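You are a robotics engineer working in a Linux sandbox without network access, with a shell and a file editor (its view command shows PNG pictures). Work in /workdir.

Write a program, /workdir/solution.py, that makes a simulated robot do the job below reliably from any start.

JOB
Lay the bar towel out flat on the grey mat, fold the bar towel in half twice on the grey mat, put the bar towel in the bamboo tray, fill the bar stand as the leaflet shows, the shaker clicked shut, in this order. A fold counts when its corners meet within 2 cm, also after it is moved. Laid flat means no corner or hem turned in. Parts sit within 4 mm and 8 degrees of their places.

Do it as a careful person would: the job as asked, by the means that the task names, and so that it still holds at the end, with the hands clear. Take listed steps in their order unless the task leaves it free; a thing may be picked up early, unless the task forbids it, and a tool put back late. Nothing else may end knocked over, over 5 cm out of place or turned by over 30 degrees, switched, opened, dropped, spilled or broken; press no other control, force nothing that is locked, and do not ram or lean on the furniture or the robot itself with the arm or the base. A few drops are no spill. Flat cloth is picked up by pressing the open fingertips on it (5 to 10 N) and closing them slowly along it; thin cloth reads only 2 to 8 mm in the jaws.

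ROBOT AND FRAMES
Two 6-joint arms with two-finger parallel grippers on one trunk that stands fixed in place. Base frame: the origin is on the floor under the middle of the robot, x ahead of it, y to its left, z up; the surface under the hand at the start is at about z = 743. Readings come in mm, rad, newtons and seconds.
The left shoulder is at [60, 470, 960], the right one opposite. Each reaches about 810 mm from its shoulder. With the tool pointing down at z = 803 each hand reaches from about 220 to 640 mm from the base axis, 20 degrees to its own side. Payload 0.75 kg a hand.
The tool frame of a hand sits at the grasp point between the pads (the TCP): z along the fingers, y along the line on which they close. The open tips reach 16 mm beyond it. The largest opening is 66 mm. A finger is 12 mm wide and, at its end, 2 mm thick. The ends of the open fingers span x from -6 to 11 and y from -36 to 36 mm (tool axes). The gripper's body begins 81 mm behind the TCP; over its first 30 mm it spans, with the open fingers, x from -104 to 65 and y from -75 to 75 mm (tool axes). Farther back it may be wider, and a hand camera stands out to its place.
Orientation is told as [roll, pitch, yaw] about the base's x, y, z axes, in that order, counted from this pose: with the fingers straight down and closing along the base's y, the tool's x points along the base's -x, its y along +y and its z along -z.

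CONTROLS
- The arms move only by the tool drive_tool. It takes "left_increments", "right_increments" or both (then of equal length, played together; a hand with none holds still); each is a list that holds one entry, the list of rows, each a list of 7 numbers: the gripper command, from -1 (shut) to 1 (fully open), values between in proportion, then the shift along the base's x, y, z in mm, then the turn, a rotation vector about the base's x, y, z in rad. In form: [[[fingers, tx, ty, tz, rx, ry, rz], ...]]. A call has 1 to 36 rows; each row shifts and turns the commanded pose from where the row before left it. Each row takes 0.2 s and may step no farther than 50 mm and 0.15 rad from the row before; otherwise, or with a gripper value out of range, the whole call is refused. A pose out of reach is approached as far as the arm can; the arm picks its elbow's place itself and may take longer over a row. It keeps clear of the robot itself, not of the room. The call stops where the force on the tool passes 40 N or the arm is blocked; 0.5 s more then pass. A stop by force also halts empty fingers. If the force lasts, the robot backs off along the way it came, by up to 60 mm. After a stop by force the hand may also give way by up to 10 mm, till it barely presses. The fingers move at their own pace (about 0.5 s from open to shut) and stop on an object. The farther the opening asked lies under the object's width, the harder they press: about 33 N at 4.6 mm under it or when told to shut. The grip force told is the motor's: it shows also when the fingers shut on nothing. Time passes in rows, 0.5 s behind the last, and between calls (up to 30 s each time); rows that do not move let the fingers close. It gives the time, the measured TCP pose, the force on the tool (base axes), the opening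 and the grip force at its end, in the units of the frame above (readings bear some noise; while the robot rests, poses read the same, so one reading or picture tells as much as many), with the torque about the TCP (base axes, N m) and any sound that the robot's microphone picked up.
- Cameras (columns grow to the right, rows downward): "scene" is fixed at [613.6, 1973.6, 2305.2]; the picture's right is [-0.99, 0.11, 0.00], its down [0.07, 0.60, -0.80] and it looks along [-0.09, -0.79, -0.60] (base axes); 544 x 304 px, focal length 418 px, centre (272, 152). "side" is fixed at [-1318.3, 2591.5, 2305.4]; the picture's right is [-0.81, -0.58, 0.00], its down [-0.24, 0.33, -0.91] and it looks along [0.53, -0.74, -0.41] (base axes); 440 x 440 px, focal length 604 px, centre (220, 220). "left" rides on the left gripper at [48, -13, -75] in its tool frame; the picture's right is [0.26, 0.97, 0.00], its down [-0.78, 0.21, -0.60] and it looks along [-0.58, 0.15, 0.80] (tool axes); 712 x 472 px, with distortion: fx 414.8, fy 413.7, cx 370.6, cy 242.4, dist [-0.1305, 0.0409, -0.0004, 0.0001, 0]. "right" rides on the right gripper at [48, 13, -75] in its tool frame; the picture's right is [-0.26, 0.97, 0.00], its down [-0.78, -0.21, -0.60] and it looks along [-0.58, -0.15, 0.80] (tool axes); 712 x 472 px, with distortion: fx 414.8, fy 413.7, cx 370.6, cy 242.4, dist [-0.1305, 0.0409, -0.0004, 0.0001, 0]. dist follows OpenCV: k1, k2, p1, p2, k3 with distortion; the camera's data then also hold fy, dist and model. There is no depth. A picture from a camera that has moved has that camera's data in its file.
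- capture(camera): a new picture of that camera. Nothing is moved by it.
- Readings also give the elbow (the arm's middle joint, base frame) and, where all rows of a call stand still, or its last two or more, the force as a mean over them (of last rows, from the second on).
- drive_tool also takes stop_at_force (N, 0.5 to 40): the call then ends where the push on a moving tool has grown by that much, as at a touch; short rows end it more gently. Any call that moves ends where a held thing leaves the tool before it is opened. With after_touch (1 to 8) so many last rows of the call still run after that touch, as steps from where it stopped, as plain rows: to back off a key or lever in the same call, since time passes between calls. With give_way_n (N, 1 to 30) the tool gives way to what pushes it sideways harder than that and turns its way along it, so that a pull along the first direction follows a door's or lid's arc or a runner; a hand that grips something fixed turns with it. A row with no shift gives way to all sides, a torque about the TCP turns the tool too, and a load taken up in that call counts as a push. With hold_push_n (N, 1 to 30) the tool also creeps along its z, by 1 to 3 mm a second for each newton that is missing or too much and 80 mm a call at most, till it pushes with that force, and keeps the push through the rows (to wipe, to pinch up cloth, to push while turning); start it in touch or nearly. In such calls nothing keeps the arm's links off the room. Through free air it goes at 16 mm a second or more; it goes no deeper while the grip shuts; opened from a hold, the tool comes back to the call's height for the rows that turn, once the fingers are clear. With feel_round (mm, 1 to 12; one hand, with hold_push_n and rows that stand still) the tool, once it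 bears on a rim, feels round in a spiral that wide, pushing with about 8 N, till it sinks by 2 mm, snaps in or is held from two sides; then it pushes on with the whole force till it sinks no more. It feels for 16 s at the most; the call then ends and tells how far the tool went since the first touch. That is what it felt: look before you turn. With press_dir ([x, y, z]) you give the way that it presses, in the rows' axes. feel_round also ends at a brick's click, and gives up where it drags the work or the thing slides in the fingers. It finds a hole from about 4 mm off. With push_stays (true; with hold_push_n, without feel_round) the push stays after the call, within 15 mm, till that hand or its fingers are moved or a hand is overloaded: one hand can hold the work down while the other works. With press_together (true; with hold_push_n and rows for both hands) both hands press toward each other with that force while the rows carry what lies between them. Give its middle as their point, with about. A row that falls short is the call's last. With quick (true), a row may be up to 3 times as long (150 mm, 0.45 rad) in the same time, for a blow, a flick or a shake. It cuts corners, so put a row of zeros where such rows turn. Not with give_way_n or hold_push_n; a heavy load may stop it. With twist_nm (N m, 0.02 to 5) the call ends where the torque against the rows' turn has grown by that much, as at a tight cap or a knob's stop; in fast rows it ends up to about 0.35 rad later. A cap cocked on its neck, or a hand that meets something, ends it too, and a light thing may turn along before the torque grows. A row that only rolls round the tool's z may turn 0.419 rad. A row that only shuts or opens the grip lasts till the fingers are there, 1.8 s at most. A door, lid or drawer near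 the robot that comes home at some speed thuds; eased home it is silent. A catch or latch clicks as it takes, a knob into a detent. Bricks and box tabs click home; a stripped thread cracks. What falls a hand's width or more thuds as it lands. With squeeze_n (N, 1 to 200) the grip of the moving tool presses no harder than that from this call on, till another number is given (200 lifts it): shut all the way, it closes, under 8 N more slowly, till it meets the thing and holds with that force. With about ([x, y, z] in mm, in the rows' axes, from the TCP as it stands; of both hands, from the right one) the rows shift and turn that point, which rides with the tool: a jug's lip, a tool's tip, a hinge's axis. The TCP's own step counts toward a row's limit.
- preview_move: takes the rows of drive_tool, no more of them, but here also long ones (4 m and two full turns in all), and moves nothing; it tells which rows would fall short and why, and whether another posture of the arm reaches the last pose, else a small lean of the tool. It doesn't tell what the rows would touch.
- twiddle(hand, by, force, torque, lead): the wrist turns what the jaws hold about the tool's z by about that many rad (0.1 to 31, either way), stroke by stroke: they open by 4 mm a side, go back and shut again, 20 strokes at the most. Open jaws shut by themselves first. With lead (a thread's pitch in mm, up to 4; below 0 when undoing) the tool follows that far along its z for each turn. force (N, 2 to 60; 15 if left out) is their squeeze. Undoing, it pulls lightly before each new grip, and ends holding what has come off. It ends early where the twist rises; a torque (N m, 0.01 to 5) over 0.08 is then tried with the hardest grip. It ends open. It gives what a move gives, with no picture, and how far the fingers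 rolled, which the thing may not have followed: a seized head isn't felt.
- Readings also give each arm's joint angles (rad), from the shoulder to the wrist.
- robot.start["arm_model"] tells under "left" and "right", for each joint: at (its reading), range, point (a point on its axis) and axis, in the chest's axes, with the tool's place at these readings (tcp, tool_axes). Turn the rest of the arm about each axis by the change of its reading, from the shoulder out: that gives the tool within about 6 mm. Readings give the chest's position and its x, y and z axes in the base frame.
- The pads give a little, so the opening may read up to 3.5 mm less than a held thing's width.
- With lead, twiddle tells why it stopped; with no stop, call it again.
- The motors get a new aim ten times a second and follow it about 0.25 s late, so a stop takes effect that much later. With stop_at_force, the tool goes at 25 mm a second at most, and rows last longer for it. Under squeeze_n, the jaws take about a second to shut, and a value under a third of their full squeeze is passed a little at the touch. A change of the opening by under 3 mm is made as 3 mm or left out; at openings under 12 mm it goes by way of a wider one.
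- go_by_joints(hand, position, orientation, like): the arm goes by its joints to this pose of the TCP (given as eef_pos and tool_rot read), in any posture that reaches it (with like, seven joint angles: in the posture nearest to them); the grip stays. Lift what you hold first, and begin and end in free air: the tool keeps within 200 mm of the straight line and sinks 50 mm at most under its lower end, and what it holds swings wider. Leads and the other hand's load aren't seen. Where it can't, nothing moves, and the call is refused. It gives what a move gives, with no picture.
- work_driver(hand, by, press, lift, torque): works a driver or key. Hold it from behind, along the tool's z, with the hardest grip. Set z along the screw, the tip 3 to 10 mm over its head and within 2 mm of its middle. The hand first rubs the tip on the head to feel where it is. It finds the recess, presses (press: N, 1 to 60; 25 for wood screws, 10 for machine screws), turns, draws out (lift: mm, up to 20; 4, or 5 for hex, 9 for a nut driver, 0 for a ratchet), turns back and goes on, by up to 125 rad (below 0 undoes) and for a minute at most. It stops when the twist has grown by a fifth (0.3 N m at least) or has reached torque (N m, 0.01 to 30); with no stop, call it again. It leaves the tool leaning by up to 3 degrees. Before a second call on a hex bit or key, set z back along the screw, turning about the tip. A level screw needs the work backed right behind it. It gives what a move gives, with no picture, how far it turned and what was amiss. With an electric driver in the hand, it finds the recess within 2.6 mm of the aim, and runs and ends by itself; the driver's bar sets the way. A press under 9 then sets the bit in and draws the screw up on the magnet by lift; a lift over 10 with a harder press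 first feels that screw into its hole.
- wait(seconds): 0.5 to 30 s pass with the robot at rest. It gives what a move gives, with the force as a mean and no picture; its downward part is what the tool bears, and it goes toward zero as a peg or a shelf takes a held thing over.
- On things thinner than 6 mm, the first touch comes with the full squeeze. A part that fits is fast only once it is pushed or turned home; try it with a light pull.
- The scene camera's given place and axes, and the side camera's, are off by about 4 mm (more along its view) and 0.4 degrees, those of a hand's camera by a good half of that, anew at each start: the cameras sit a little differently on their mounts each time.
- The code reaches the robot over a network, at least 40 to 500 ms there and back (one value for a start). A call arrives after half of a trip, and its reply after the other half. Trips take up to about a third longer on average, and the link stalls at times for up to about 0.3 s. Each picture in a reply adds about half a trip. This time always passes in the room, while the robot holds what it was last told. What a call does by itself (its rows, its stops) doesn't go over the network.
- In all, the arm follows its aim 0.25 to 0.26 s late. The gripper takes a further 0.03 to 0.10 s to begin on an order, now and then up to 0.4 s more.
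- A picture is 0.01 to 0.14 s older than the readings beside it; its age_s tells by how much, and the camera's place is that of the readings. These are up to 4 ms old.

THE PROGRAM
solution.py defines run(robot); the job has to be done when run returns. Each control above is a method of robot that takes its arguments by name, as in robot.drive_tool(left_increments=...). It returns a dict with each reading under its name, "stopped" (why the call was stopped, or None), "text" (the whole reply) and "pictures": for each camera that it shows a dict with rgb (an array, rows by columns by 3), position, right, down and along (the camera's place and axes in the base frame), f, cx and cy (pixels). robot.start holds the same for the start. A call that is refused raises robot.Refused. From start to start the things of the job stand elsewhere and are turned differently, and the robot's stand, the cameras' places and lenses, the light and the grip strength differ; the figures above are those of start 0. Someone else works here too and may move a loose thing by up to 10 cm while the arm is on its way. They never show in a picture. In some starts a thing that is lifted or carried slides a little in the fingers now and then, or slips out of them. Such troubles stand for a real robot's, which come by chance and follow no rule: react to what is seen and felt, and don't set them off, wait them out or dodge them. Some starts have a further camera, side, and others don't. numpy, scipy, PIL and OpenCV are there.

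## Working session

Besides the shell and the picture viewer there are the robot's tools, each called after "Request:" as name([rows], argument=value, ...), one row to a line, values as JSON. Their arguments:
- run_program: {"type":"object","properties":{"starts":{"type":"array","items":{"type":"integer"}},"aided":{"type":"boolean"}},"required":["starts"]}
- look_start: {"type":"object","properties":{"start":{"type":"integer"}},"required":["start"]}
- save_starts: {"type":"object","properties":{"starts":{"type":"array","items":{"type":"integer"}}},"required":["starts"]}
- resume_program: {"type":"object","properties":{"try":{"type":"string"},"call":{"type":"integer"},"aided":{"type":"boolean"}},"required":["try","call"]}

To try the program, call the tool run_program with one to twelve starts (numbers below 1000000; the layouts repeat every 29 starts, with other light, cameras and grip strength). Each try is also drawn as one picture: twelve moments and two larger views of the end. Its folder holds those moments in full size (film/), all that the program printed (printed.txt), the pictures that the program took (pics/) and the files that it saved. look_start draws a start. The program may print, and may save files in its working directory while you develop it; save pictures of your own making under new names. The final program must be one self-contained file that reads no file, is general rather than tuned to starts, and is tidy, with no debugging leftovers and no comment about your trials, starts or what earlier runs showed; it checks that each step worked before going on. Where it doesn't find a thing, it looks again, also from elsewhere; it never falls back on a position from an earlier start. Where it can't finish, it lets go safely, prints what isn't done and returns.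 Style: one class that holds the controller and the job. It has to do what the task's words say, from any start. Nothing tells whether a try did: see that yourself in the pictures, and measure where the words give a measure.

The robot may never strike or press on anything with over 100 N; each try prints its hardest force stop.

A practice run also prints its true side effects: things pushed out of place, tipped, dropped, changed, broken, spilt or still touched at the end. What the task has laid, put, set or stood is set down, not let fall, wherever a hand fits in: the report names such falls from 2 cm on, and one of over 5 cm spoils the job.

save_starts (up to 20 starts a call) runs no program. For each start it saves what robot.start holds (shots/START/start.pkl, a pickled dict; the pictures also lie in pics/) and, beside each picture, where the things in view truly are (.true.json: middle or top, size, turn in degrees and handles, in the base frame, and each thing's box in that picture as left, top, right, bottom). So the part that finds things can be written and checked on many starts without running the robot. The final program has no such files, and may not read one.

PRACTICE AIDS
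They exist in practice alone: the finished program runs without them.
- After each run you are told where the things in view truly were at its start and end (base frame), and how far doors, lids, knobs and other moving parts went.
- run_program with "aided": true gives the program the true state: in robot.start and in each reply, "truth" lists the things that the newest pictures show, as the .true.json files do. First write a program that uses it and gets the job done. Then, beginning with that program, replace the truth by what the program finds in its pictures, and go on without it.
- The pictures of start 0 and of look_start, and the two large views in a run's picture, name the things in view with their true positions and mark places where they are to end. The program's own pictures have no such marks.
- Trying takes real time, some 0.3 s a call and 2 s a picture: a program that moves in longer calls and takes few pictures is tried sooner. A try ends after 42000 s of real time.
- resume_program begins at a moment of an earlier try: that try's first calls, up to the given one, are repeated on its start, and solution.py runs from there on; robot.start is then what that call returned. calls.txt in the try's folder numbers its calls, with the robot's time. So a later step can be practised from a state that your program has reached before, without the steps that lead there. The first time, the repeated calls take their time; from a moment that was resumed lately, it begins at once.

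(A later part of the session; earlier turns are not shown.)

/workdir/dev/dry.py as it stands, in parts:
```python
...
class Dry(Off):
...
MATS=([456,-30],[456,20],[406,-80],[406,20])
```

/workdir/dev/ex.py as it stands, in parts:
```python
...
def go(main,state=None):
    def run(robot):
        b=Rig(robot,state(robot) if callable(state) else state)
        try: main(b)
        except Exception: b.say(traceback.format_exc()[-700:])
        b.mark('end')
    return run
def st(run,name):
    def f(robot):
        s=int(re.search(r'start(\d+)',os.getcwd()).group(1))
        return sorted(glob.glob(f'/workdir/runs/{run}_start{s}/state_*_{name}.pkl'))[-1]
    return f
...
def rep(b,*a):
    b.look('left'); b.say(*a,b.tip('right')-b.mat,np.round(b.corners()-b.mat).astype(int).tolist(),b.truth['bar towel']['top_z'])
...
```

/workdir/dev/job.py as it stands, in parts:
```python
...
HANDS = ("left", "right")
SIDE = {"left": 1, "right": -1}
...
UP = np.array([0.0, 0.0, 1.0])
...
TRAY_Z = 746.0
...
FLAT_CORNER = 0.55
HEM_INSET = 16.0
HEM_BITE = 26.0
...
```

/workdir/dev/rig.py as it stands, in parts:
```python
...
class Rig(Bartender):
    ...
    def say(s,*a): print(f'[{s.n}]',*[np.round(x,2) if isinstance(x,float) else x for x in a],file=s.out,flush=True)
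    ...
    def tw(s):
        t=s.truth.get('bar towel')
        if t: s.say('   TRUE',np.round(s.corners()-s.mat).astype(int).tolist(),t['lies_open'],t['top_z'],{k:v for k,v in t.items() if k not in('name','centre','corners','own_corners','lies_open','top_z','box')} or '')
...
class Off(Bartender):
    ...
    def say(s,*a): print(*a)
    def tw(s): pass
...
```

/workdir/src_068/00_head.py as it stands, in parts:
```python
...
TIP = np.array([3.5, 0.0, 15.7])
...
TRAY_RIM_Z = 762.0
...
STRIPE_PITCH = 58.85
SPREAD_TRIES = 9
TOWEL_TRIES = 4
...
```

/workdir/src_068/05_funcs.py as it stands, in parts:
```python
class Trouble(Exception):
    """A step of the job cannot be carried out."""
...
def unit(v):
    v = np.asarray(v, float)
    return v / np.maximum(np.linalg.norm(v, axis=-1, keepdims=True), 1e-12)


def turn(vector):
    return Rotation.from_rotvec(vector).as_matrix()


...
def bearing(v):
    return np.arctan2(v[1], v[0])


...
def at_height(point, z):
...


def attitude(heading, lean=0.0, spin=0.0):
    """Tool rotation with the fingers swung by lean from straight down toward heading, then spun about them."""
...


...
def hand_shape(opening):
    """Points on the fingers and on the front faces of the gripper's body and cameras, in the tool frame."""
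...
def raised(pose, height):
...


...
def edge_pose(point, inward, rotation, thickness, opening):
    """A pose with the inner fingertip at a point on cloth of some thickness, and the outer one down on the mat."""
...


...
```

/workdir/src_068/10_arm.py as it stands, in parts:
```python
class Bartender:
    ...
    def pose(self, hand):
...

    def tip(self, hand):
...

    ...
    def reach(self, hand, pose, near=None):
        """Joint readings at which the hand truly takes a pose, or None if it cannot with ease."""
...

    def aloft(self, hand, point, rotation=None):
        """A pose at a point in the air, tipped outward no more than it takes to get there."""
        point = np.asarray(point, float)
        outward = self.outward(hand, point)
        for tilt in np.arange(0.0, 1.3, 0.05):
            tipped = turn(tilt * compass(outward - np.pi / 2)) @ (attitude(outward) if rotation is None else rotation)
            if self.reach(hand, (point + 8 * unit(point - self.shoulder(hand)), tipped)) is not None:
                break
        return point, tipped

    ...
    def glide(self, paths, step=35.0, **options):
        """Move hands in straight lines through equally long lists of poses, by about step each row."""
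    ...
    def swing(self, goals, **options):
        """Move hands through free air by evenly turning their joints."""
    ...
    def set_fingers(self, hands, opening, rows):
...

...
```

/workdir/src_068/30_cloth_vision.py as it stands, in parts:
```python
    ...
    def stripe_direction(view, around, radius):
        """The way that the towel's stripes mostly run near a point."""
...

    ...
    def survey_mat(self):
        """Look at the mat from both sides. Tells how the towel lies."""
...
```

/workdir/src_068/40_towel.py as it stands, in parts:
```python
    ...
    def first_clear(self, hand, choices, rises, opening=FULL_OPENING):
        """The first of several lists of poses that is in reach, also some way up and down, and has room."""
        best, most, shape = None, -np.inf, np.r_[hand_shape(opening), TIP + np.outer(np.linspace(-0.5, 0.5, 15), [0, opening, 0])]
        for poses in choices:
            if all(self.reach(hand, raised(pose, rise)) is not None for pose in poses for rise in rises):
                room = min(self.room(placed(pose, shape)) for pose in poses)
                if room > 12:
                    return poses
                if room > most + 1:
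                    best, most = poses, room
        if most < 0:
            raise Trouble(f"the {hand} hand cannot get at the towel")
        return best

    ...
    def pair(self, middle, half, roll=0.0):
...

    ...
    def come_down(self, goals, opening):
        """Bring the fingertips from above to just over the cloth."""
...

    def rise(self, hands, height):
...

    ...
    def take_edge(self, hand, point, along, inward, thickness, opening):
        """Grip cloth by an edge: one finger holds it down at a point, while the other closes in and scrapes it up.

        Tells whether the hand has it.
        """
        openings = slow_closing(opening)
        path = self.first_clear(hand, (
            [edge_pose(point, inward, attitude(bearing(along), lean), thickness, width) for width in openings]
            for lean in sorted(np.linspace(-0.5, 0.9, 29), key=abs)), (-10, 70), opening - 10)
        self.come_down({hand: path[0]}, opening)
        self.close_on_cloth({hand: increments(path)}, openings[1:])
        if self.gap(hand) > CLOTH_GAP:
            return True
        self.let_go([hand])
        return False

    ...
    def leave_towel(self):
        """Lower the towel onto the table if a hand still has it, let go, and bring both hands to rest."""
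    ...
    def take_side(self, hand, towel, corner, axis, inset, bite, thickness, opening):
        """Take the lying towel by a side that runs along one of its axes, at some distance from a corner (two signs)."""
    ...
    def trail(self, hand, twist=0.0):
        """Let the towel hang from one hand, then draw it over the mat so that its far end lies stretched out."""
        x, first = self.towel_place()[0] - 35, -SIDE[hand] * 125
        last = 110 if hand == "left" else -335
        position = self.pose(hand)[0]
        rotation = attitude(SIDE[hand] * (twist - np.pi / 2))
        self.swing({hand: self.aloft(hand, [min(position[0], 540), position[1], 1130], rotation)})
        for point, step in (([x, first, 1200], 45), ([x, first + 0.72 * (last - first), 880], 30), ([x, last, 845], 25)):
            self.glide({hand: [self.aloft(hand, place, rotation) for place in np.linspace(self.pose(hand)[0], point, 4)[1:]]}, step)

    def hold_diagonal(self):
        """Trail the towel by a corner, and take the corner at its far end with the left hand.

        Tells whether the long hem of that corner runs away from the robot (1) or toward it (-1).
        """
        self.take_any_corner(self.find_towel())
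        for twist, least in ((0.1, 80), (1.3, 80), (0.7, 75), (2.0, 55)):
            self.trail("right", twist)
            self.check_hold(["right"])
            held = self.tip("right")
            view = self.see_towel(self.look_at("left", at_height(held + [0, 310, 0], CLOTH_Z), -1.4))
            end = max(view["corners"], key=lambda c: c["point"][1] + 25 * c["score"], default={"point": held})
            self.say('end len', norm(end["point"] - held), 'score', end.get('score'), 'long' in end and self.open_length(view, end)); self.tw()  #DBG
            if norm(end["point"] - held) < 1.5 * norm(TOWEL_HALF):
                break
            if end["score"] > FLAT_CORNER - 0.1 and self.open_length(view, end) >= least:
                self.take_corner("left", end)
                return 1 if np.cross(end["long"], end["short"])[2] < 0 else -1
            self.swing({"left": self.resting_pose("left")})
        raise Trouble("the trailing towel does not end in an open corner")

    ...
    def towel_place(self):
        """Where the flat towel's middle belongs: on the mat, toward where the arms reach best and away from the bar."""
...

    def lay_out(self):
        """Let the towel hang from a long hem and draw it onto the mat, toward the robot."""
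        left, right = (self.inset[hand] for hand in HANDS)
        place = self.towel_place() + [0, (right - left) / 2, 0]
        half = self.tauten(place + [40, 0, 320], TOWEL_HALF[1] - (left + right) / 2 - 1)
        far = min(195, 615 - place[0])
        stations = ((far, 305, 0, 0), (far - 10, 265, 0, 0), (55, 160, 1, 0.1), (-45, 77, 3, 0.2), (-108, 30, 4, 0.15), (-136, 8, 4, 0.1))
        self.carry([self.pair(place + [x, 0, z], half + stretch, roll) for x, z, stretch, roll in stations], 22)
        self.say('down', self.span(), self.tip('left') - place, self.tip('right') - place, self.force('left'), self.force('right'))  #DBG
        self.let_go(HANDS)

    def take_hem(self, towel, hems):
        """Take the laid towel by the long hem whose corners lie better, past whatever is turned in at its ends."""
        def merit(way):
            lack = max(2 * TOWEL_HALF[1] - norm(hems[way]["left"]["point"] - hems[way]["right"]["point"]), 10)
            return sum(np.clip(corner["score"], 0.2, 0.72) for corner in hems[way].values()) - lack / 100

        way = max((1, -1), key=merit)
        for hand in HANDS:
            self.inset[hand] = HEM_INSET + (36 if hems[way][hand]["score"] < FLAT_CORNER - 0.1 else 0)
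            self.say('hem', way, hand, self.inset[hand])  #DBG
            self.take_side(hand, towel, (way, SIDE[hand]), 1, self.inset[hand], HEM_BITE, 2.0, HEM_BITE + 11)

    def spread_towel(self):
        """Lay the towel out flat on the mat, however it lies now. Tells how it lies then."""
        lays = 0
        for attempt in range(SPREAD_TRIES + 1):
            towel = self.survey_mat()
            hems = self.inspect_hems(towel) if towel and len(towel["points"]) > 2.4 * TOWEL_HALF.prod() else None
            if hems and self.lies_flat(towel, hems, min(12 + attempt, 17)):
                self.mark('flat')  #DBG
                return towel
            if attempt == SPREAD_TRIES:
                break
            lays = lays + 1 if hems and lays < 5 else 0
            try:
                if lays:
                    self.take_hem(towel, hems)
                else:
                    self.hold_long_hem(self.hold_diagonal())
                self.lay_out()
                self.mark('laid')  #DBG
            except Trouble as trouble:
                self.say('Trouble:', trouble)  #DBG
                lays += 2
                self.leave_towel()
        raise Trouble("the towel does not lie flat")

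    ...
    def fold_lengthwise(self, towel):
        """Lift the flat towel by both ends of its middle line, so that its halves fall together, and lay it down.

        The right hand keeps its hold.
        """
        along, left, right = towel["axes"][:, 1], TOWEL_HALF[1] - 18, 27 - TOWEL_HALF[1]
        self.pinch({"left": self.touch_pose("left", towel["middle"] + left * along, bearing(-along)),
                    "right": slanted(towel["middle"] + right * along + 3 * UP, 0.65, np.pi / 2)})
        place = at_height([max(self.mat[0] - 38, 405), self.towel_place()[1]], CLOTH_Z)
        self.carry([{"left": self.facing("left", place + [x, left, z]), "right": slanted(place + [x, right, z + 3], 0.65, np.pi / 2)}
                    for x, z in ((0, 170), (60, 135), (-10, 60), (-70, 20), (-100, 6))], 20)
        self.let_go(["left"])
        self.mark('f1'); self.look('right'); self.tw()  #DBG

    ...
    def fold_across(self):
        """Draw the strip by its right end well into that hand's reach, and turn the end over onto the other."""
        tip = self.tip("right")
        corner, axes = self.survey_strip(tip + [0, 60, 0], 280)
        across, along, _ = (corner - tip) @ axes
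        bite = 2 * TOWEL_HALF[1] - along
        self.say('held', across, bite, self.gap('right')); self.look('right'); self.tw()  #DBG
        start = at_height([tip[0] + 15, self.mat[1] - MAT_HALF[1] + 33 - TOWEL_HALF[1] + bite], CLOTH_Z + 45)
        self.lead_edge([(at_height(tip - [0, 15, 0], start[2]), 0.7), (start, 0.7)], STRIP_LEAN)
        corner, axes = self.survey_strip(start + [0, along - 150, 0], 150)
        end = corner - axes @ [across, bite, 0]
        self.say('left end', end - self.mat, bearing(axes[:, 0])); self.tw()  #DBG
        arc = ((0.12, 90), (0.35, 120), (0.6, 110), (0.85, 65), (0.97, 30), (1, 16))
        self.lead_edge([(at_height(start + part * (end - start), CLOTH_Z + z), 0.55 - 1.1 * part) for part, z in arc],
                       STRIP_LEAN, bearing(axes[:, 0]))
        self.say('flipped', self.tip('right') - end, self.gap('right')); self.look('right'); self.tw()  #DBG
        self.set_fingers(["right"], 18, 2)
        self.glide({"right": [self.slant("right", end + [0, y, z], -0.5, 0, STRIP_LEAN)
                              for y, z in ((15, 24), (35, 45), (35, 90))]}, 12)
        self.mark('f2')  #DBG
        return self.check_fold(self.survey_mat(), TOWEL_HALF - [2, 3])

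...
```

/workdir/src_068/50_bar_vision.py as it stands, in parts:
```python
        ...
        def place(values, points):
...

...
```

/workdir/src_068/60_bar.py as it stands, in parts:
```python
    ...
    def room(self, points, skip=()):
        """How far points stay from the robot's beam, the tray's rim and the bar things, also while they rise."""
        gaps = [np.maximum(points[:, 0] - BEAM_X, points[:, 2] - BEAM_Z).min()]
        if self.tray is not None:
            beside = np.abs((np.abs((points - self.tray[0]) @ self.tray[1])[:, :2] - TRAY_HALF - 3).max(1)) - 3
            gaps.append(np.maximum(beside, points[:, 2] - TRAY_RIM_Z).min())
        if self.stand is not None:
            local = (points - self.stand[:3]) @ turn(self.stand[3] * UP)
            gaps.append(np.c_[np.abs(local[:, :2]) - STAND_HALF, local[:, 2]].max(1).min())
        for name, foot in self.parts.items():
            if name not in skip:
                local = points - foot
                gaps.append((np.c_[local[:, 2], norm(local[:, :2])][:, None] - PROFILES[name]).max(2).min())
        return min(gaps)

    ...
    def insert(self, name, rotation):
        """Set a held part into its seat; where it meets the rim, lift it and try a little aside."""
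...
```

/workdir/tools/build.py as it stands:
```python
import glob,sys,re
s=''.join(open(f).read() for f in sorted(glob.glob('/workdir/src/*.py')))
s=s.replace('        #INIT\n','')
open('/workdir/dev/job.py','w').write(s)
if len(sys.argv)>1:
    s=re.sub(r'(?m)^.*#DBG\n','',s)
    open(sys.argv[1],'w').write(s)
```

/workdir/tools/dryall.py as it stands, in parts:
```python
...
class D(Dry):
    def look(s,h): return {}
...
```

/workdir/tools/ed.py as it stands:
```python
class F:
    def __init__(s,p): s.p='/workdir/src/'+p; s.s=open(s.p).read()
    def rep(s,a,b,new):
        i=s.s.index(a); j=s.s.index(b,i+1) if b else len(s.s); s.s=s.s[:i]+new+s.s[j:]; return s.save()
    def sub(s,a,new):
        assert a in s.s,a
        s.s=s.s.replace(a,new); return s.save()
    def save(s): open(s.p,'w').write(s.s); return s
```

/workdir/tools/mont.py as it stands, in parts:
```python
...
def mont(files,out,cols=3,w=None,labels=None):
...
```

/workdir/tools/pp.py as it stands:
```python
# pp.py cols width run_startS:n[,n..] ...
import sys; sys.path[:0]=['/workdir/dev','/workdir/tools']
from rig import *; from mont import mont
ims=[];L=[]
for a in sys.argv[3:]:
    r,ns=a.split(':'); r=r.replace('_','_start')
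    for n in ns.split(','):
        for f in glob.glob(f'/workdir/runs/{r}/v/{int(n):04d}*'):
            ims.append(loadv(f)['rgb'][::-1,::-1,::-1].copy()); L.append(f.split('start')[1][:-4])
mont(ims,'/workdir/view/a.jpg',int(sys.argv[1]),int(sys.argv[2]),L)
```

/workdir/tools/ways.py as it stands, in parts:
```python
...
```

```bash
cd /workdir
python3 - <<'E'
import sys; sys.path.insert(0,'tools')
from ed import F
f=F('40_towel.py')
f.rep('''        path = self.first_clear(hand, (
            [edge_pose''','''        self.come_down({hand: path[0]}''','''        choices = sorted((abs(lean) + 4 * abs(skew), skew, lean)
                         for skew in np.linspace(-0.3, 0.3, 5) for lean in np.linspace(-0.5, 0.9, 29))
        path = self.first_clear(hand, (
            [edge_pose(point, turn(skew * UP) @ inward, attitude(bearing(along) + skew, lean), thickness, width)
             for width in openings] for _, skew, lean in choices), (-10, 70), opening - 10)
''')
f.sub('''        self.swing({hand: self.aloft(hand, [min(position[0], 540), position[1], 1130], rotation)})''','''        self.swing({hand: self.aloft(hand, [min(position[0], 540), position[1], 1130], rotation, 25)})''')
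f.sub('''            self.glide({hand: [self.aloft(hand, place, rotation) for place in np.linspace(self.pose(hand)[0], point, 4)[1:]]}, step)''',
'''            places = np.linspace(self.pose(hand)[0], point, 4)[1:]
            self.glide({hand: [self.aloft(hand, place, rotation, 25) for place in places]}, step)''')
f.sub('''        Tells whether the long hem of that corner runs away from the robot (1) or toward it (-1).''','''        Tells whether the flap with that corner's long hem will hang on the far side (1) or on the near one (-1).''')
f.sub('''                return 1 if np.cross(end["long"], end["short"])[2] < 0 else -1
''','''                line = at_height(held - end["point"], 0)
                stripes = np.array([self.stripe_direction(view, end["point"] + part * line, 30) for part in (0.15, 0.45, 0.6)])
                return 1 if np.sin(2 * (bearing(stripes.T) - bearing(line))).sum() > 0 else -1
''')
f.rep('''        way = max((1, -1), key=merit)''','''    def spread_towel''','''        for way in sorted((1, -1), key=merit, reverse=True):
            try:
                for hand in HANDS:
                    self.inset[hand] = HEM_INSET + (36 if hems[way][hand]["score"] < FLAT_CORNER - 0.1 else 0)
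                    self.say('hem', way, hand, self.inset[hand])  #DBG
                    self.take_side(hand, towel, (way, SIDE[hand]), 1, self.inset[hand], HEM_BITE, 2.0, HEM_BITE + 11)
                return
            except Trouble as trouble:
                self.say('Trouble:', trouble)  #DBG
                self.leave_towel()
        raise Trouble("the hands do not get hold of a long hem")

''')
f.sub('''((0, 170), (60, 135), (-10, 60), (-70, 20), (-100, 6))''','''((10, 170), (105, 150), (40, 105), (-20, 55), (-70, 20), (-100, 6))''')
f.sub('''        end = corner - axes @ [across, bite, 0]''','''        end = corner - axes @ [across - 5, bite + 8, 0]''')
f=F('10_arm.py')
f.sub('''point, rotation=None):
        """A pose at a point in the air, tipped outward no more than it takes to get there."""''','''point, rotation=None, spare=8.0):
        """A pose at a point in the air, tipped outward no more than it takes to get there with some reach to spare."""''')
f.sub('point + 8 * unit(','point + spare * unit(')
E
python3 tools/build.py; python3 tools/dryall.py
cat > solution.py <<'E'
import sys; sys.path.insert(0,'/workdir/dev')
from ex import *
def main(b):
    def pic(): b.look('left'); b.tw(); b.say(b.tip('left')-b.mat)
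    b.opening={h:0 for h in HANDS}
    pic(); b.set_fingers(HANDS,20,2); pic()
    for i in range(3): b.rise(HANDS,30); pic()
    b.set_fingers(HANDS,66,3); pic()
    b.survey_mat()
run=go(main,st('068','cal'))
E
```

```text
jump right 0.58 [ 379.2 -220.5  795.3]
[456, 20] 9 the right hand cannot reach [ 377. -186.  781.] [('draw_into_tray', 1329), ('take_side', 1107), ('take_edge', 1046), ('come_down', 1016), ('glide', 557)]
jump right 0.5 [ 353.6 -269.7  795.3]
[406, 20] 9 the right hand cannot reach [ 349. -184.  781.] [('draw_into_tray', 1329), ('take_side', 1107), ('take_edge', 1046), ('come_down', 1016), ('glide', 557)]
ok
```

Request:
resume_program(try="068_start63", call=107, aided=true)

```text
start 63: the program ran to its end; ended at 194 s after 14 calls; force stops 0; side effects: none; picture: runs/069_start63/film.png
truly, at the start (base frame, mm): bar towel middle [648.0, -414.0, 763.0], its own corners [[668.0, -487.0, 741.0], [753.0, -436.0, 752.0], [682.0, -336.0, 747.0], [584.0, -461.0, 741.0]], 17% lying open; grey mat top [456.0, -30.0, 743.0], turned -90.0 degrees; towel tray top [393.0, -449.0, 746.0], turned -91.0 degrees; bamboo bar stand middle [605.0, 335.0, 755.0], turned 99.0 degrees; gold shaker tin middle [467.0, 451.0, 790.0], turned -12.0 degrees; gold jigger middle [337.0, 256.0, 777.0], turned -60.0 degrees; small bitters bottle middle [395.0, 447.0, 785.0], turned 121.0 degrees; wooden muddler middle [410.0, 381.0, 802.0], turned -84.0 degrees; gold strainer dome middle [499.0, 337.0, 764.0], turned -81.0 degrees; gold shaker cap middle [308.0, 390.0, 751.0], turned 180.0 degrees
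truly, at the end (base frame, mm): bar towel middle [424.0, -6.0, 745.0], its own corners [[302.0, -192.0, 744.0], [577.0, -182.0, 744.0], [534.0, 192.0, 747.0], [280.0, 148.0, 765.0]], 95% lying open; grey mat top [456.0, -30.0, 743.0], turned -90.0 degrees; towel tray top [393.0, -449.0, 746.0], turned -91.0 degrees; bamboo bar stand middle [605.0, 335.0, 755.0], turned 99.0 degrees; gold shaker tin middle [467.0, 451.0, 790.0], turned -12.0 degrees; gold jigger middle [337.0, 256.0, 777.0], turned -60.0 degrees; small bitters bottle middle [395.0, 447.0, 785.0], turned 121.0 degrees; wooden muddler middle [410.0, 381.0, 802.0], turned -84.0 degrees; gold strainer dome middle [499.0, 337.0, 764.0], turned -81.0 degrees; gold shaker cap middle [308.0, 390.0, 751.0], turned 180.0 degrees; bamboo tray middle [393.0, -449.0, 751.0], turned -91.0 degrees
```

```bash
cd /workdir; cut -c1-150 runs/069_start63/out.txt; python3 tools/pp.py 3 520 069_63:1,3,5,7,9,11
```

```text
[65]    TRUE [[-149, -178, 10], [123, -154, 1], [80, 221, 4], [-148, 190, 7]] 0.93 763.0 
[65] [-148.4  176.2    7.8]
[67]    TRUE [[-155, -161, 1], [120, -153, 1], [79, 222, 4], [-141, 184, 17]] 0.94 760.0 
[67] [-148.7  176.1    7.6]
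[69]    TRUE [[-155, -161, 1], [120, -153, 1], [79, 222, 4], [-154, 184, 27]] 0.94 770.0 
[69] [-154.9  185.2   17.6]
[71]    TRUE [[-155, -161, 1], [120, -153, 1], [79, 222, 4], [-174, 179, 22]] 0.95 765.0 
[71] [-156.5  186.5   45.9]
[73]    TRUE [[-155, -161, 1], [120, -153, 1], [79, 222, 4], [-175, 179, 22]] 0.95 765.0 
[73] [-155.4  185.7   76. ]
[75]    TRUE [[-155, -161, 1], [120, -153, 1], [79, 222, 4], [-175, 179, 22]] 0.95 765.0 
[75] [-155.1  185.2   77.7]
[78] RECT [264. 367.] 7.0
[78]    TRUE [[-155, -161, 1], [120, -153, 1], [79, 222, 4], [-175, 179, 22]] 0.95 765.0 
[78] MARK end t 194.0Traceback (most recent call last):
  File "/workdir/tools/pp.py", line 10, in <module>
    mont(ims,'/workdir/view/a.jpg',int(sys.argv[1]),int(sys.argv[2]),L)
    ~~~~^^^^^^^^^^^^^^^^^^^^^^^^^^^^^^^^^^^^^^^^^^^^^^^^^^^^^^^^^^^^^^^
  File "/workdir/tools/mont.py", line 8, in mont
    H=max(i.shape[0] for i in ims)
ValueError: max() iterable argument is empty
```

View /workdir/view/a.jpg

```text
The path /workdir/view/a.jpg does not exist. Please provide a valid path.
```

```bash
cd /workdir && python3 - <<'E'
import sys; sys.path.insert(0,'tools')
from ed import F
f=F('40_towel.py')
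f.sub("far = min(195, 615 - place[0])","far = min(230, 665 - place[0])")
E
python3 tools/build.py; python3 - <<'E'
import sys; sys.path.insert(0,'/workdir/dev')
from dry import *
np.set_printoptions(precision=2)
b=Dry(mat=[456,20]); b.tray=(at_height(b.mat[:2]+[-47,-380],TRAY_Z),turn(0.1*UP)); P=b.towel_place()
o=b.come_down
def cd(g,op):
    for r in (70,40,14,4,-10): print(r,b.reach('right',raised(g['right'],r)),g['right'][1][:,2])
    o(g,op)
b.come_down=cd
try: b.take_edge('right',np.array([P[0]-55,20-110-92+22,744.]),np.array([1.,0,0]),np.array([0,1.,0]),14,41)
except Trouble as e: print(e)
for m in MATS:
    b=Dry(mat=m); b.tray=(at_height(b.mat[:2]+[-47,-380],TRAY_Z),turn(0.1*UP)); P=b.towel_place()
    for far in (min(195,615-P[0]),min(230,665-P[0])): print(m,far,{h:p[1][:,2] for h,p in b.pair(P+[far,0,305],170).items()})
E
```

```text
70 [ 0.92  0.27  2.26 -1.56  0.41  2.69] [ 0.64  0.17 -0.75]
40 [ 0.92  0.37  2.26  1.36 -0.43 -0.21] [ 0.64  0.17 -0.75]
14 [ 0.92  0.45  2.25  1.2  -0.46 -0.03] [ 0.64  0.17 -0.75]
4 [ 0.92  0.49  2.25  1.14 -0.47  0.03] [ 0.64  0.17 -0.75]
-10 [ 0.92  0.54  2.24  1.07 -0.49  0.11] [ 0.64  0.17 -0.75]
the right hand cannot reach [ 376. -186.  781.]
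[456, -30] 177.0 {'left': array([ 0.46, -0.33, -0.82]), 'right': array([ 0.38,  0.29, -0.88])}
[456, -30] 227.0 {'left': array([ 0.6, -0.4, -0.7]), 'right': array([ 0.53,  0.37, -0.77])}
[456, 20] 177.0 {'left': array([ 0.42, -0.31, -0.85]), 'right': array([ 0.42,  0.31, -0.85])}
[456, 20] 227.0 {'left': array([ 0.56, -0.38, -0.73]), 'right': array([ 0.56,  0.38, -0.73])}
[406, -80] 195 {'left': array([ 0.5 , -0.35, -0.8 ]), 'right': array([ 0.3 ,  0.25, -0.92])}
[406, -80] 230 {'left': array([ 0.6, -0.4, -0.7]), 'right': array([ 0.42,  0.31, -0.85])}
[406, 20] 195 {'left': array([ 0.42, -0.31, -0.85]), 'right': array([ 0.42,  0.31, -0.85])}
[406, 20] 230 {'left': array([ 0.5 , -0.35, -0.8 ]), 'right': array([ 0.5 ,  0.35, -0.8 ])}
```

```bash
cd /workdir && python3 - <<'E'
import sys; sys.path.insert(0,'tools')
from ed import F
f=F('40_towel.py')
f.rep('''        best, most, shape = None''','''                room = min(''','''        shape = np.r_[hand_shape(opening), TIP + np.outer(np.linspace(-0.5, 0.5, 15), [0, opening, 0])]
        best, most = None, -np.inf
        for poses in choices:
            if all(self.in_reach(hand, pose, rises) for pose in poses):
''')
f=F('10_arm.py')
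f.sub('''    def aloft(''','''    def in_reach(self, hand, pose, rises):
        """Whether a hand can take a pose at several heights, without a flip of its wrist between them."""
        postures = [self.reach(hand, raised(pose, rise)) for rise in rises]
        return all(joints is not None for joints in postures) and np.ptp(postures, axis=0).max() < 1

    def aloft(''')
f=F('60_bar.py')
f.sub("gaps.append(np.maximum(beside, points[:, 2] - TRAY_RIM_Z).min())","gaps.append(2 * np.maximum(beside, points[:, 2] - TRAY_RIM_Z).min())")
f.sub('''also while they rise."""''','''also while they rise.

        The low rim needs only half as much room as the rest.
        """''')
F('00_head.py').sub('SPREAD_TRIES = 9','SPREAD_TRIES = 12')
E
python3 tools/build.py solution.py; python3 tools/dryall.py; python3 -m pyflakes solution.py 2>/dev/null | head; wc solution.py
```

```text
ok
 1827 11685 97466 solution.py
```

Request:
run_program(starts=[45,63])

```text
start 45: the program ran to its end; ended at 1056 s after 655 calls; force stops 0; side effects: none; picture: runs/070_start45/film.png
truly, at the start (base frame, mm): bar towel middle [637.0, -445.0, 764.0], its own corners [[690.0, -508.0, 741.0], [737.0, -447.0, 741.0], [686.0, -374.0, 741.0], [603.0, -541.0, 741.0]], 20% lying open; grey mat top [456.0, -30.0, 743.0], turned -90.0 degrees; towel tray top [396.0, -410.0, 746.0], turned -88.0 degrees; bamboo bar stand middle [570.0, 348.0, 755.0], turned -85.0 degrees; gold shaker tin middle [422.0, 498.0, 790.0], turned 27.0 degrees; gold jigger middle [288.0, 229.0, 777.0], turned 23.0 degrees; small bitters bottle middle [410.0, 276.0, 785.0], turned -48.0 degrees; wooden muddler middle [383.0, 361.0, 802.0], turned -112.0 degrees; gold strainer dome middle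 [305.0, 320.0, 764.0], turned -143.0 degrees; gold shaker cap middle [438.0, 417.0, 751.0], turned 154.0 degrees; bamboo tray middle [396.0, -410.0, 751.0], turned -88.0 degrees
truly, at the end (base frame, mm): bar towel middle [392.0, -405.0, 750.0], its own corners [[458.0, -327.0, 758.0], [440.0, -312.0, 750.0], [444.0, -307.0, 748.0], [443.0, -308.0, 747.0]], 27% lying open; grey mat top [456.0, -30.0, 743.0], turned -90.0 degrees; towel tray top [395.0, -411.0, 746.0], turned -87.0 degrees; bamboo bar stand middle [570.0, 348.0, 755.0], turned -85.0 degrees; gold shaker tin middle [565.0, 421.0, 798.0], turned 17.0 degrees; gold jigger middle [571.0, 356.0, 785.0], turned 162.0 degrees; small bitters bottle middle [575.0, 304.0, 793.0], turned -88.0 degrees; wooden muddler middle [578.0, 259.0, 810.0], turned -172.0 degrees; gold strainer dome middle [565.0, 421.0, 865.0], turned -142.0 degrees; gold shaker cap middle [565.0, 421.0, 887.0], turned -125.0 degrees; bamboo tray middle [395.0, -411.0, 751.0], turned -87.0 degrees

start 63: the program ran to its end; ended at 1850 s after 1038 calls; force stops 0; side effects: none; picture: runs/070_start63/film.png
truly, at the start (base frame, mm): bar towel middle [648.0, -414.0, 763.0], its own corners [[668.0, -487.0, 741.0], [753.0, -436.0, 752.0], [682.0, -336.0, 747.0], [584.0, -461.0, 741.0]], 17% lying open; grey mat top [456.0, -30.0, 743.0], turned -90.0 degrees; towel tray top [393.0, -449.0, 746.0], turned -91.0 degrees; bamboo bar stand middle [605.0, 335.0, 755.0], turned 99.0 degrees; gold shaker tin middle [467.0, 451.0, 790.0], turned -12.0 degrees; gold jigger middle [337.0, 256.0, 777.0], turned -60.0 degrees; small bitters bottle middle [395.0, 447.0, 785.0], turned 121.0 degrees; wooden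 muddler middle [410.0, 381.0, 802.0], turned -84.0 degrees; gold strainer dome middle [499.0, 337.0, 764.0], turned -81.0 degrees; gold shaker cap middle [308.0, 390.0, 751.0], turned 180.0 degrees
truly, at the end (base frame, mm): bar towel middle [402.0, -447.0, 750.0], its own corners [[461.0, -353.0, 751.0], [461.0, -350.0, 747.0], [471.0, -376.0, 760.0], [464.0, -352.0, 752.0]], 27% lying open; grey mat top [456.0, -30.0, 743.0], turned -90.0 degrees; towel tray top [393.0, -449.0, 746.0], turned -91.0 degrees; bamboo bar stand middle [605.0, 335.0, 755.0], turned 99.0 degrees; gold shaker tin middle [618.0, 261.0, 798.0], turned -50.0 degrees; gold jigger middle [607.0, 326.0, 785.0], turned -101.0 degrees; small bitters bottle middle [599.0, 378.0, 793.0], turned 98.0 degrees; wooden muddler middle [590.0, 422.0, 810.0], turned -152.0 degrees; gold strainer dome middle [618.0, 261.0, 865.0], turned 170.0 degrees; gold shaker cap middle [618.0, 261.0, 887.0], turned 178.0 degrees; bamboo tray middle [393.0, -449.0, 751.0], turned -91.0 degrees
```

```bash
cd /workdir; cp solution.py fallback_070.py; ls runs/070_start45 runs/070_start45/pics | head -20; ls runs/070_start45/pics/*.png | wc -l; sed -n 100,104p runs/070_start45/calls.txt | cut -c1-250; ls runs/070_start45/pics/*.png | sed 's/.*\///; s/.png//' | tr '\n' ' '
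```

```text
runs/070_start45:
calls.txt
film
film.png
pics
printed.txt
solution.py

runs/070_start45/pics:
000_left.json
000_left.png
000_right.json
000_right.png
000_scene.json
000_scene.png
000_side.json
000_side.png
002_left.json
002_left.png
003_right.json
156
100 159.3 s drive_tool
101 160.3 s drive_tool
102 161.1 s drive_tool
103 168.6 s drive_tool
104 170.1 s drive_tool
000_left 000_right 000_scene 000_side 002_left 003_right 007_left 009_left 011_left 014_left 016_left 018_left 021_left 023_left 026_left 028_left 030_left 033_left 036_right 039_right 041_right 043_right 045_right 048_right 050_right 053_right 055_right 057_right 060_right 062_right 066_left 069_left 071_left 073_left 076_right 079_left 080_right 082_right 084_right 100_left 102_left 118_right 120_right 134_left 135_right 137_left 140_right 142_left 144_right 146_left 154_right 164_right 178_left 179_right 181_left 183_right 185_left 188_right 190_left 198_right 211_left 212_right 215_left 217_right 219_left 221_right 223_left 231_right 244_left 245_right 247_left 249_right 251_left 253_right 255_left 263_right 276_left 277_right 279_left 281_right 283_left 286_right 288_left 295_right 308_left 309_right 311_left 313_right 315_left 318_right 320_right 322_right 335_left 337_left 350_right 352_right 371_left 372_right 374_left 376_right 378_left 380_right 382_left 390_right 403_left 404_right 406_left 408_right 410_left 412_right 437_left 441_left 447_left 448_right 451_right 453_right 464_right 466_right 468_right 471_left 473_left 476_left 478_left 480_left 482_left 495_right 496_left 515_left 517_left 519_left 532_right 533_left 549_left 551_left 565_right 566_left 590_left 592_left 605_right 606_left 624_left 626_left 628_left 630_left 632_left 634_left 636_left 650_right 651_left 668_left 670_left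 672_left 686_right 687_left 705_left 707_left 
```

View /workdir/runs/070_start45/film.png

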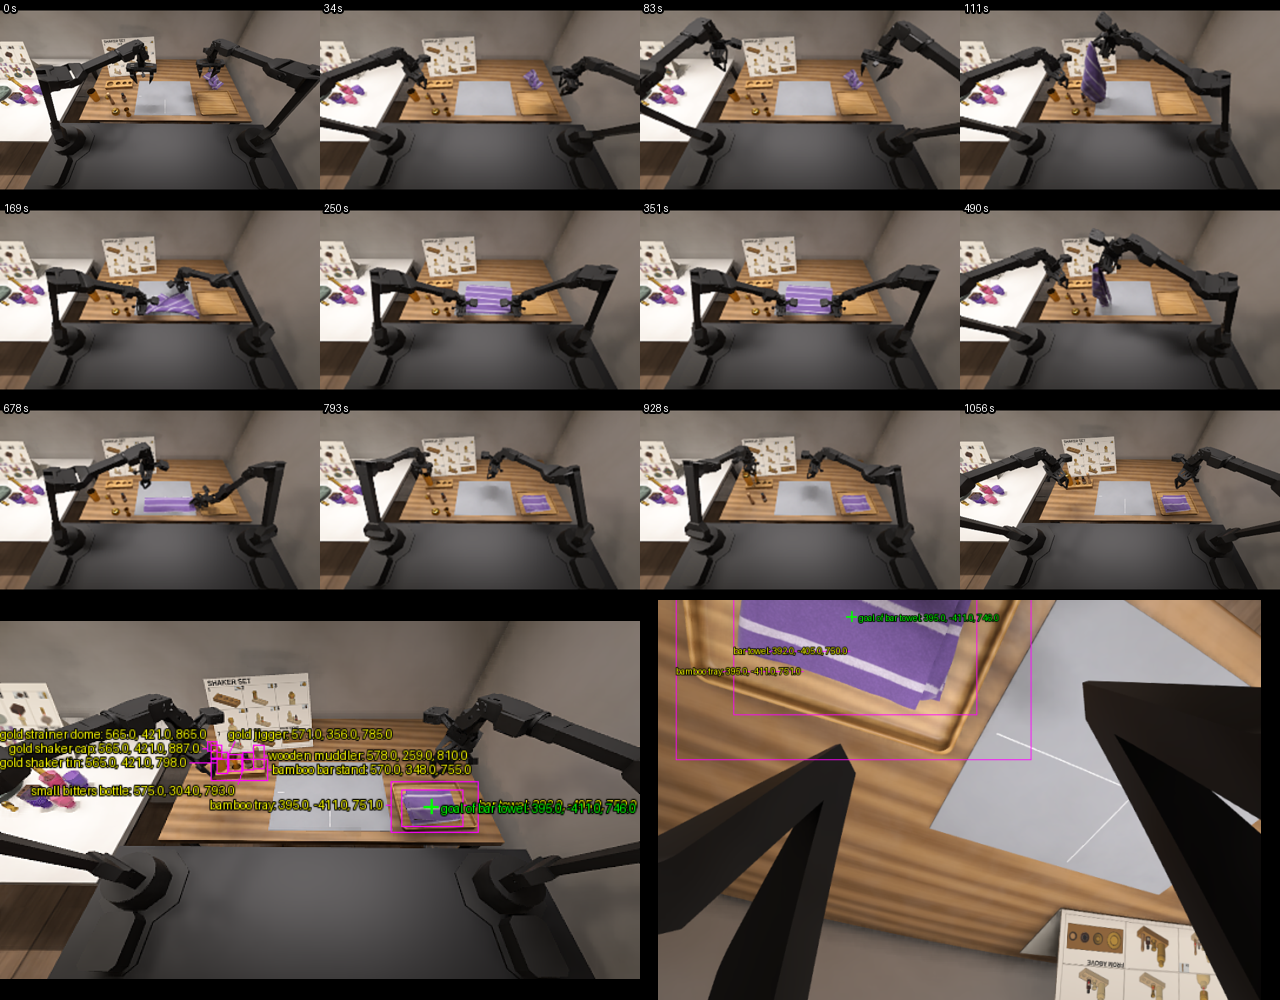

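```bash
cd /workdir && cat > tools/pq.py <<'E'
# pq.py cols width run_S:n,n.. (program's own pics)
import sys,glob,cv2; sys.path[:0]=['/workdir/tools']
from mont import mont
ims=[];L=[]
for a in sys.argv[3:]:
    r,ns=a.split(':'); r=r.replace('_','_start')
    for n in ns.split(','):
        for f in glob.glob(f'/workdir/runs/{r}/pics/{int(n):03d}_*.png'):
            ims.append(cv2.imread(f)[::-1,::-1].copy()); L.append(r[9:]+':'+f.split('/')[-1][:-4])
mont(ims,'/workdir/view/a.jpg',int(sys.argv[1]),int(sys.argv[2]),L)
E
python3 tools/pq.py 4 400 070_45:135,179,212,245,277,309,372,404,437,441,447,468
```

```text
(no output)
```

View /workdir/view/a.jpg

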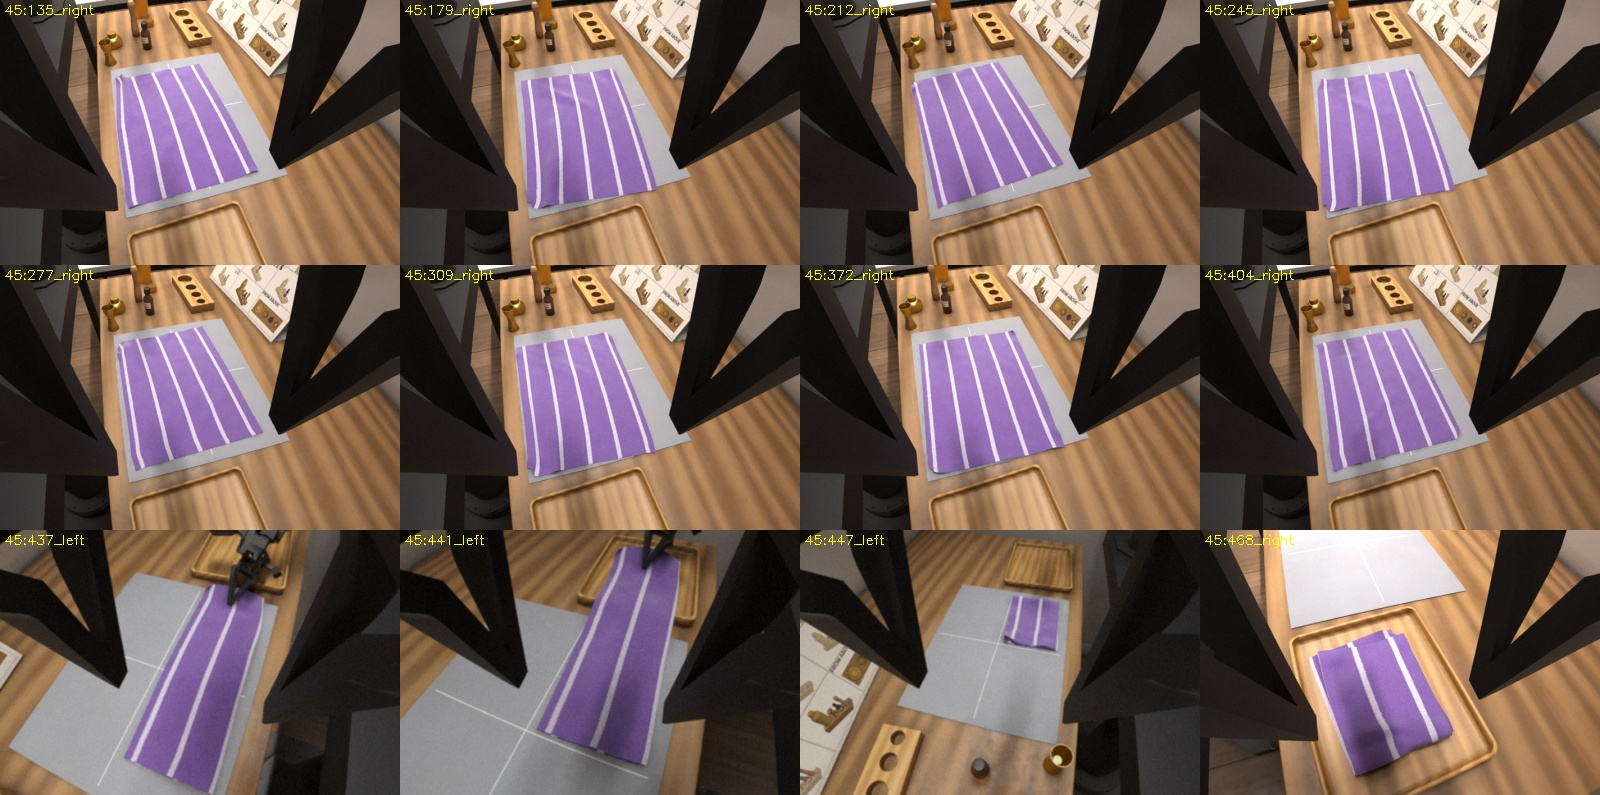

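```bash
cd /workdir && ls runs/070_start63/pics/*.png | sed 's/.*\///; s/.png//; s/_left/l/; s/_right/r/' | sort -n | tr '\n' ' ' | cut -c150-; python3 - <<'E'
import cv2,sys; sys.path.insert(0,'tools')
from mont import mont
R=lambda s,n:cv2.imread(f'runs/070_start{s}/pics/{n}.png')[::-1,::-1].copy()
mont([R(45,'448_right'),R(45,'453_right'),R(45,'464_right'),R(45,'466_right'),R(45,'468_right'),R(45,'412_right')],'view/a.jpg',3,560,list('abcdef'))
E
```

```text
060r 063r 067l 069l 072l 074l 077r 080l 081r 083r 086r 102l 112l 114r 116r 118r 133l 143l 144r 146r 149r 163l 166l 179r 181r 195l 196r 198l 200r 202l 204r 230l 235l 241l 242r 246r 248r 259r 261r 263r 272l 273r 275r 277r 279r 292l 302l 303r 305r 307r 320l 329l 330r 332r 334r 348l 357l 358r 360r 362r 375l 385l 386r 388r 390r 403l 405l 418r 420r 432l 433r 435l 437r 439l 442r 464l 468l 474l 475r 479r 481r 490r 499r 515l 516r 518r 520r 533l 542l 543r 545r 547r 560l 562l 574r 576r 589l 590r 592l 594r 596l 598r 621l 625l 631l 632r 635r 638r 647r 656r 666r 668r 671r 679l 680r 682r 684r 686r 698l 706l 708l 720r 722r 734l 735r 737l 740r 742l 744r 765l 769l 776l 777r 780r 782r 792r 794r 796r 799l 801l 803l 806l 808l 810l 823r 824l 843l 845l 847l 861r 862l 871r 872l 883r 884l 898r 899l 914l 916l 930r 931l 941r 942l 951r 952l 961r 962l 985l 987l 1000r 1001l 1019l 1022l 1024l 1026l 1028l 1030l 1032l 1045r 1046l 1064l 1066l 1068l 1082r 1083l 1102l 
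```

View /workdir/view/a.jpg

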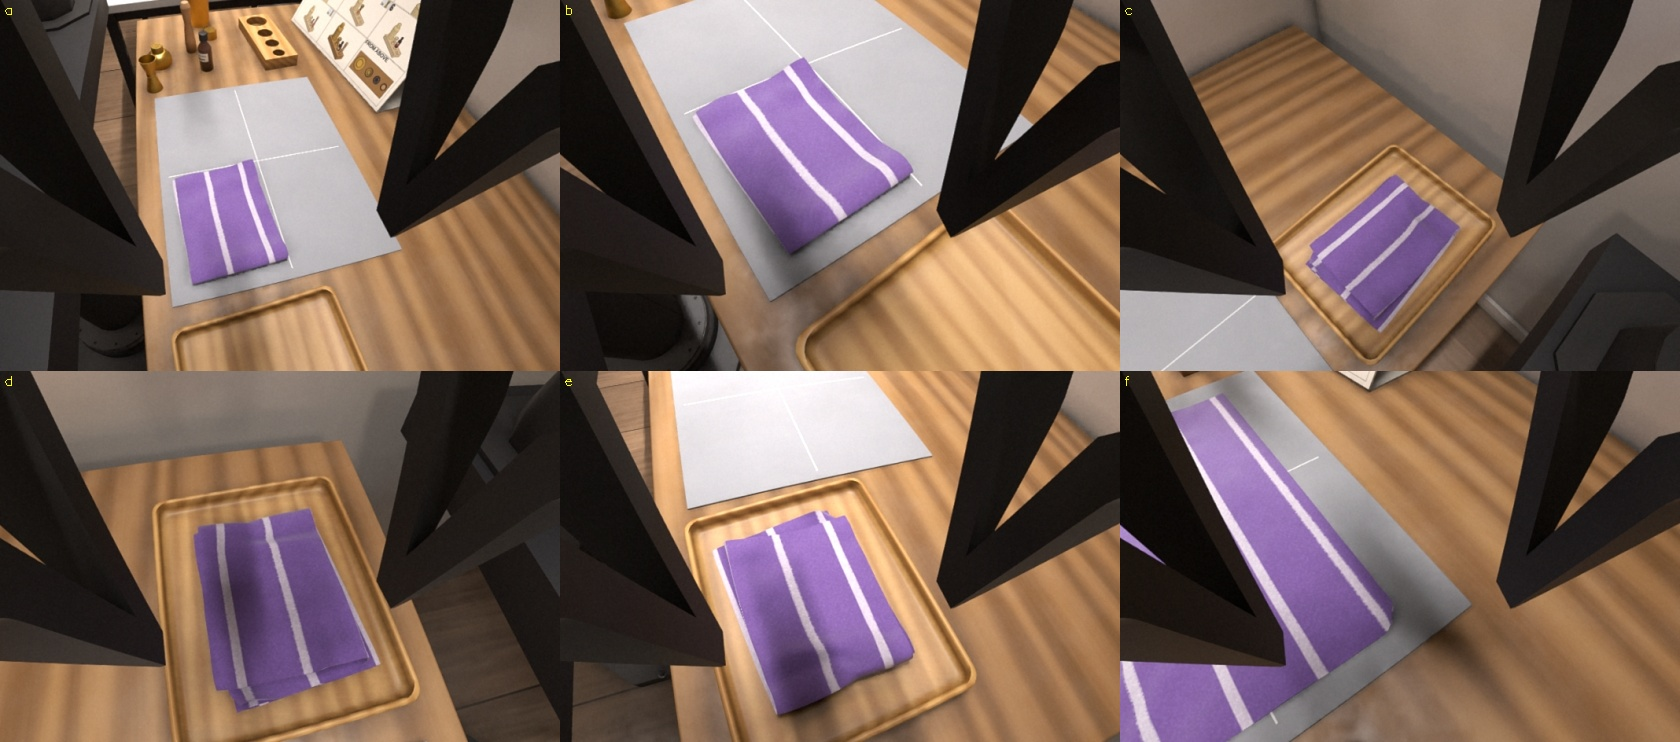

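```bash
cd /workdir && python3 tools/pq.py 4 420 070_63:241,248,261,263,474,481,490,516,631,647,656,668,776,782,794,796
```

```text
(no output)
```

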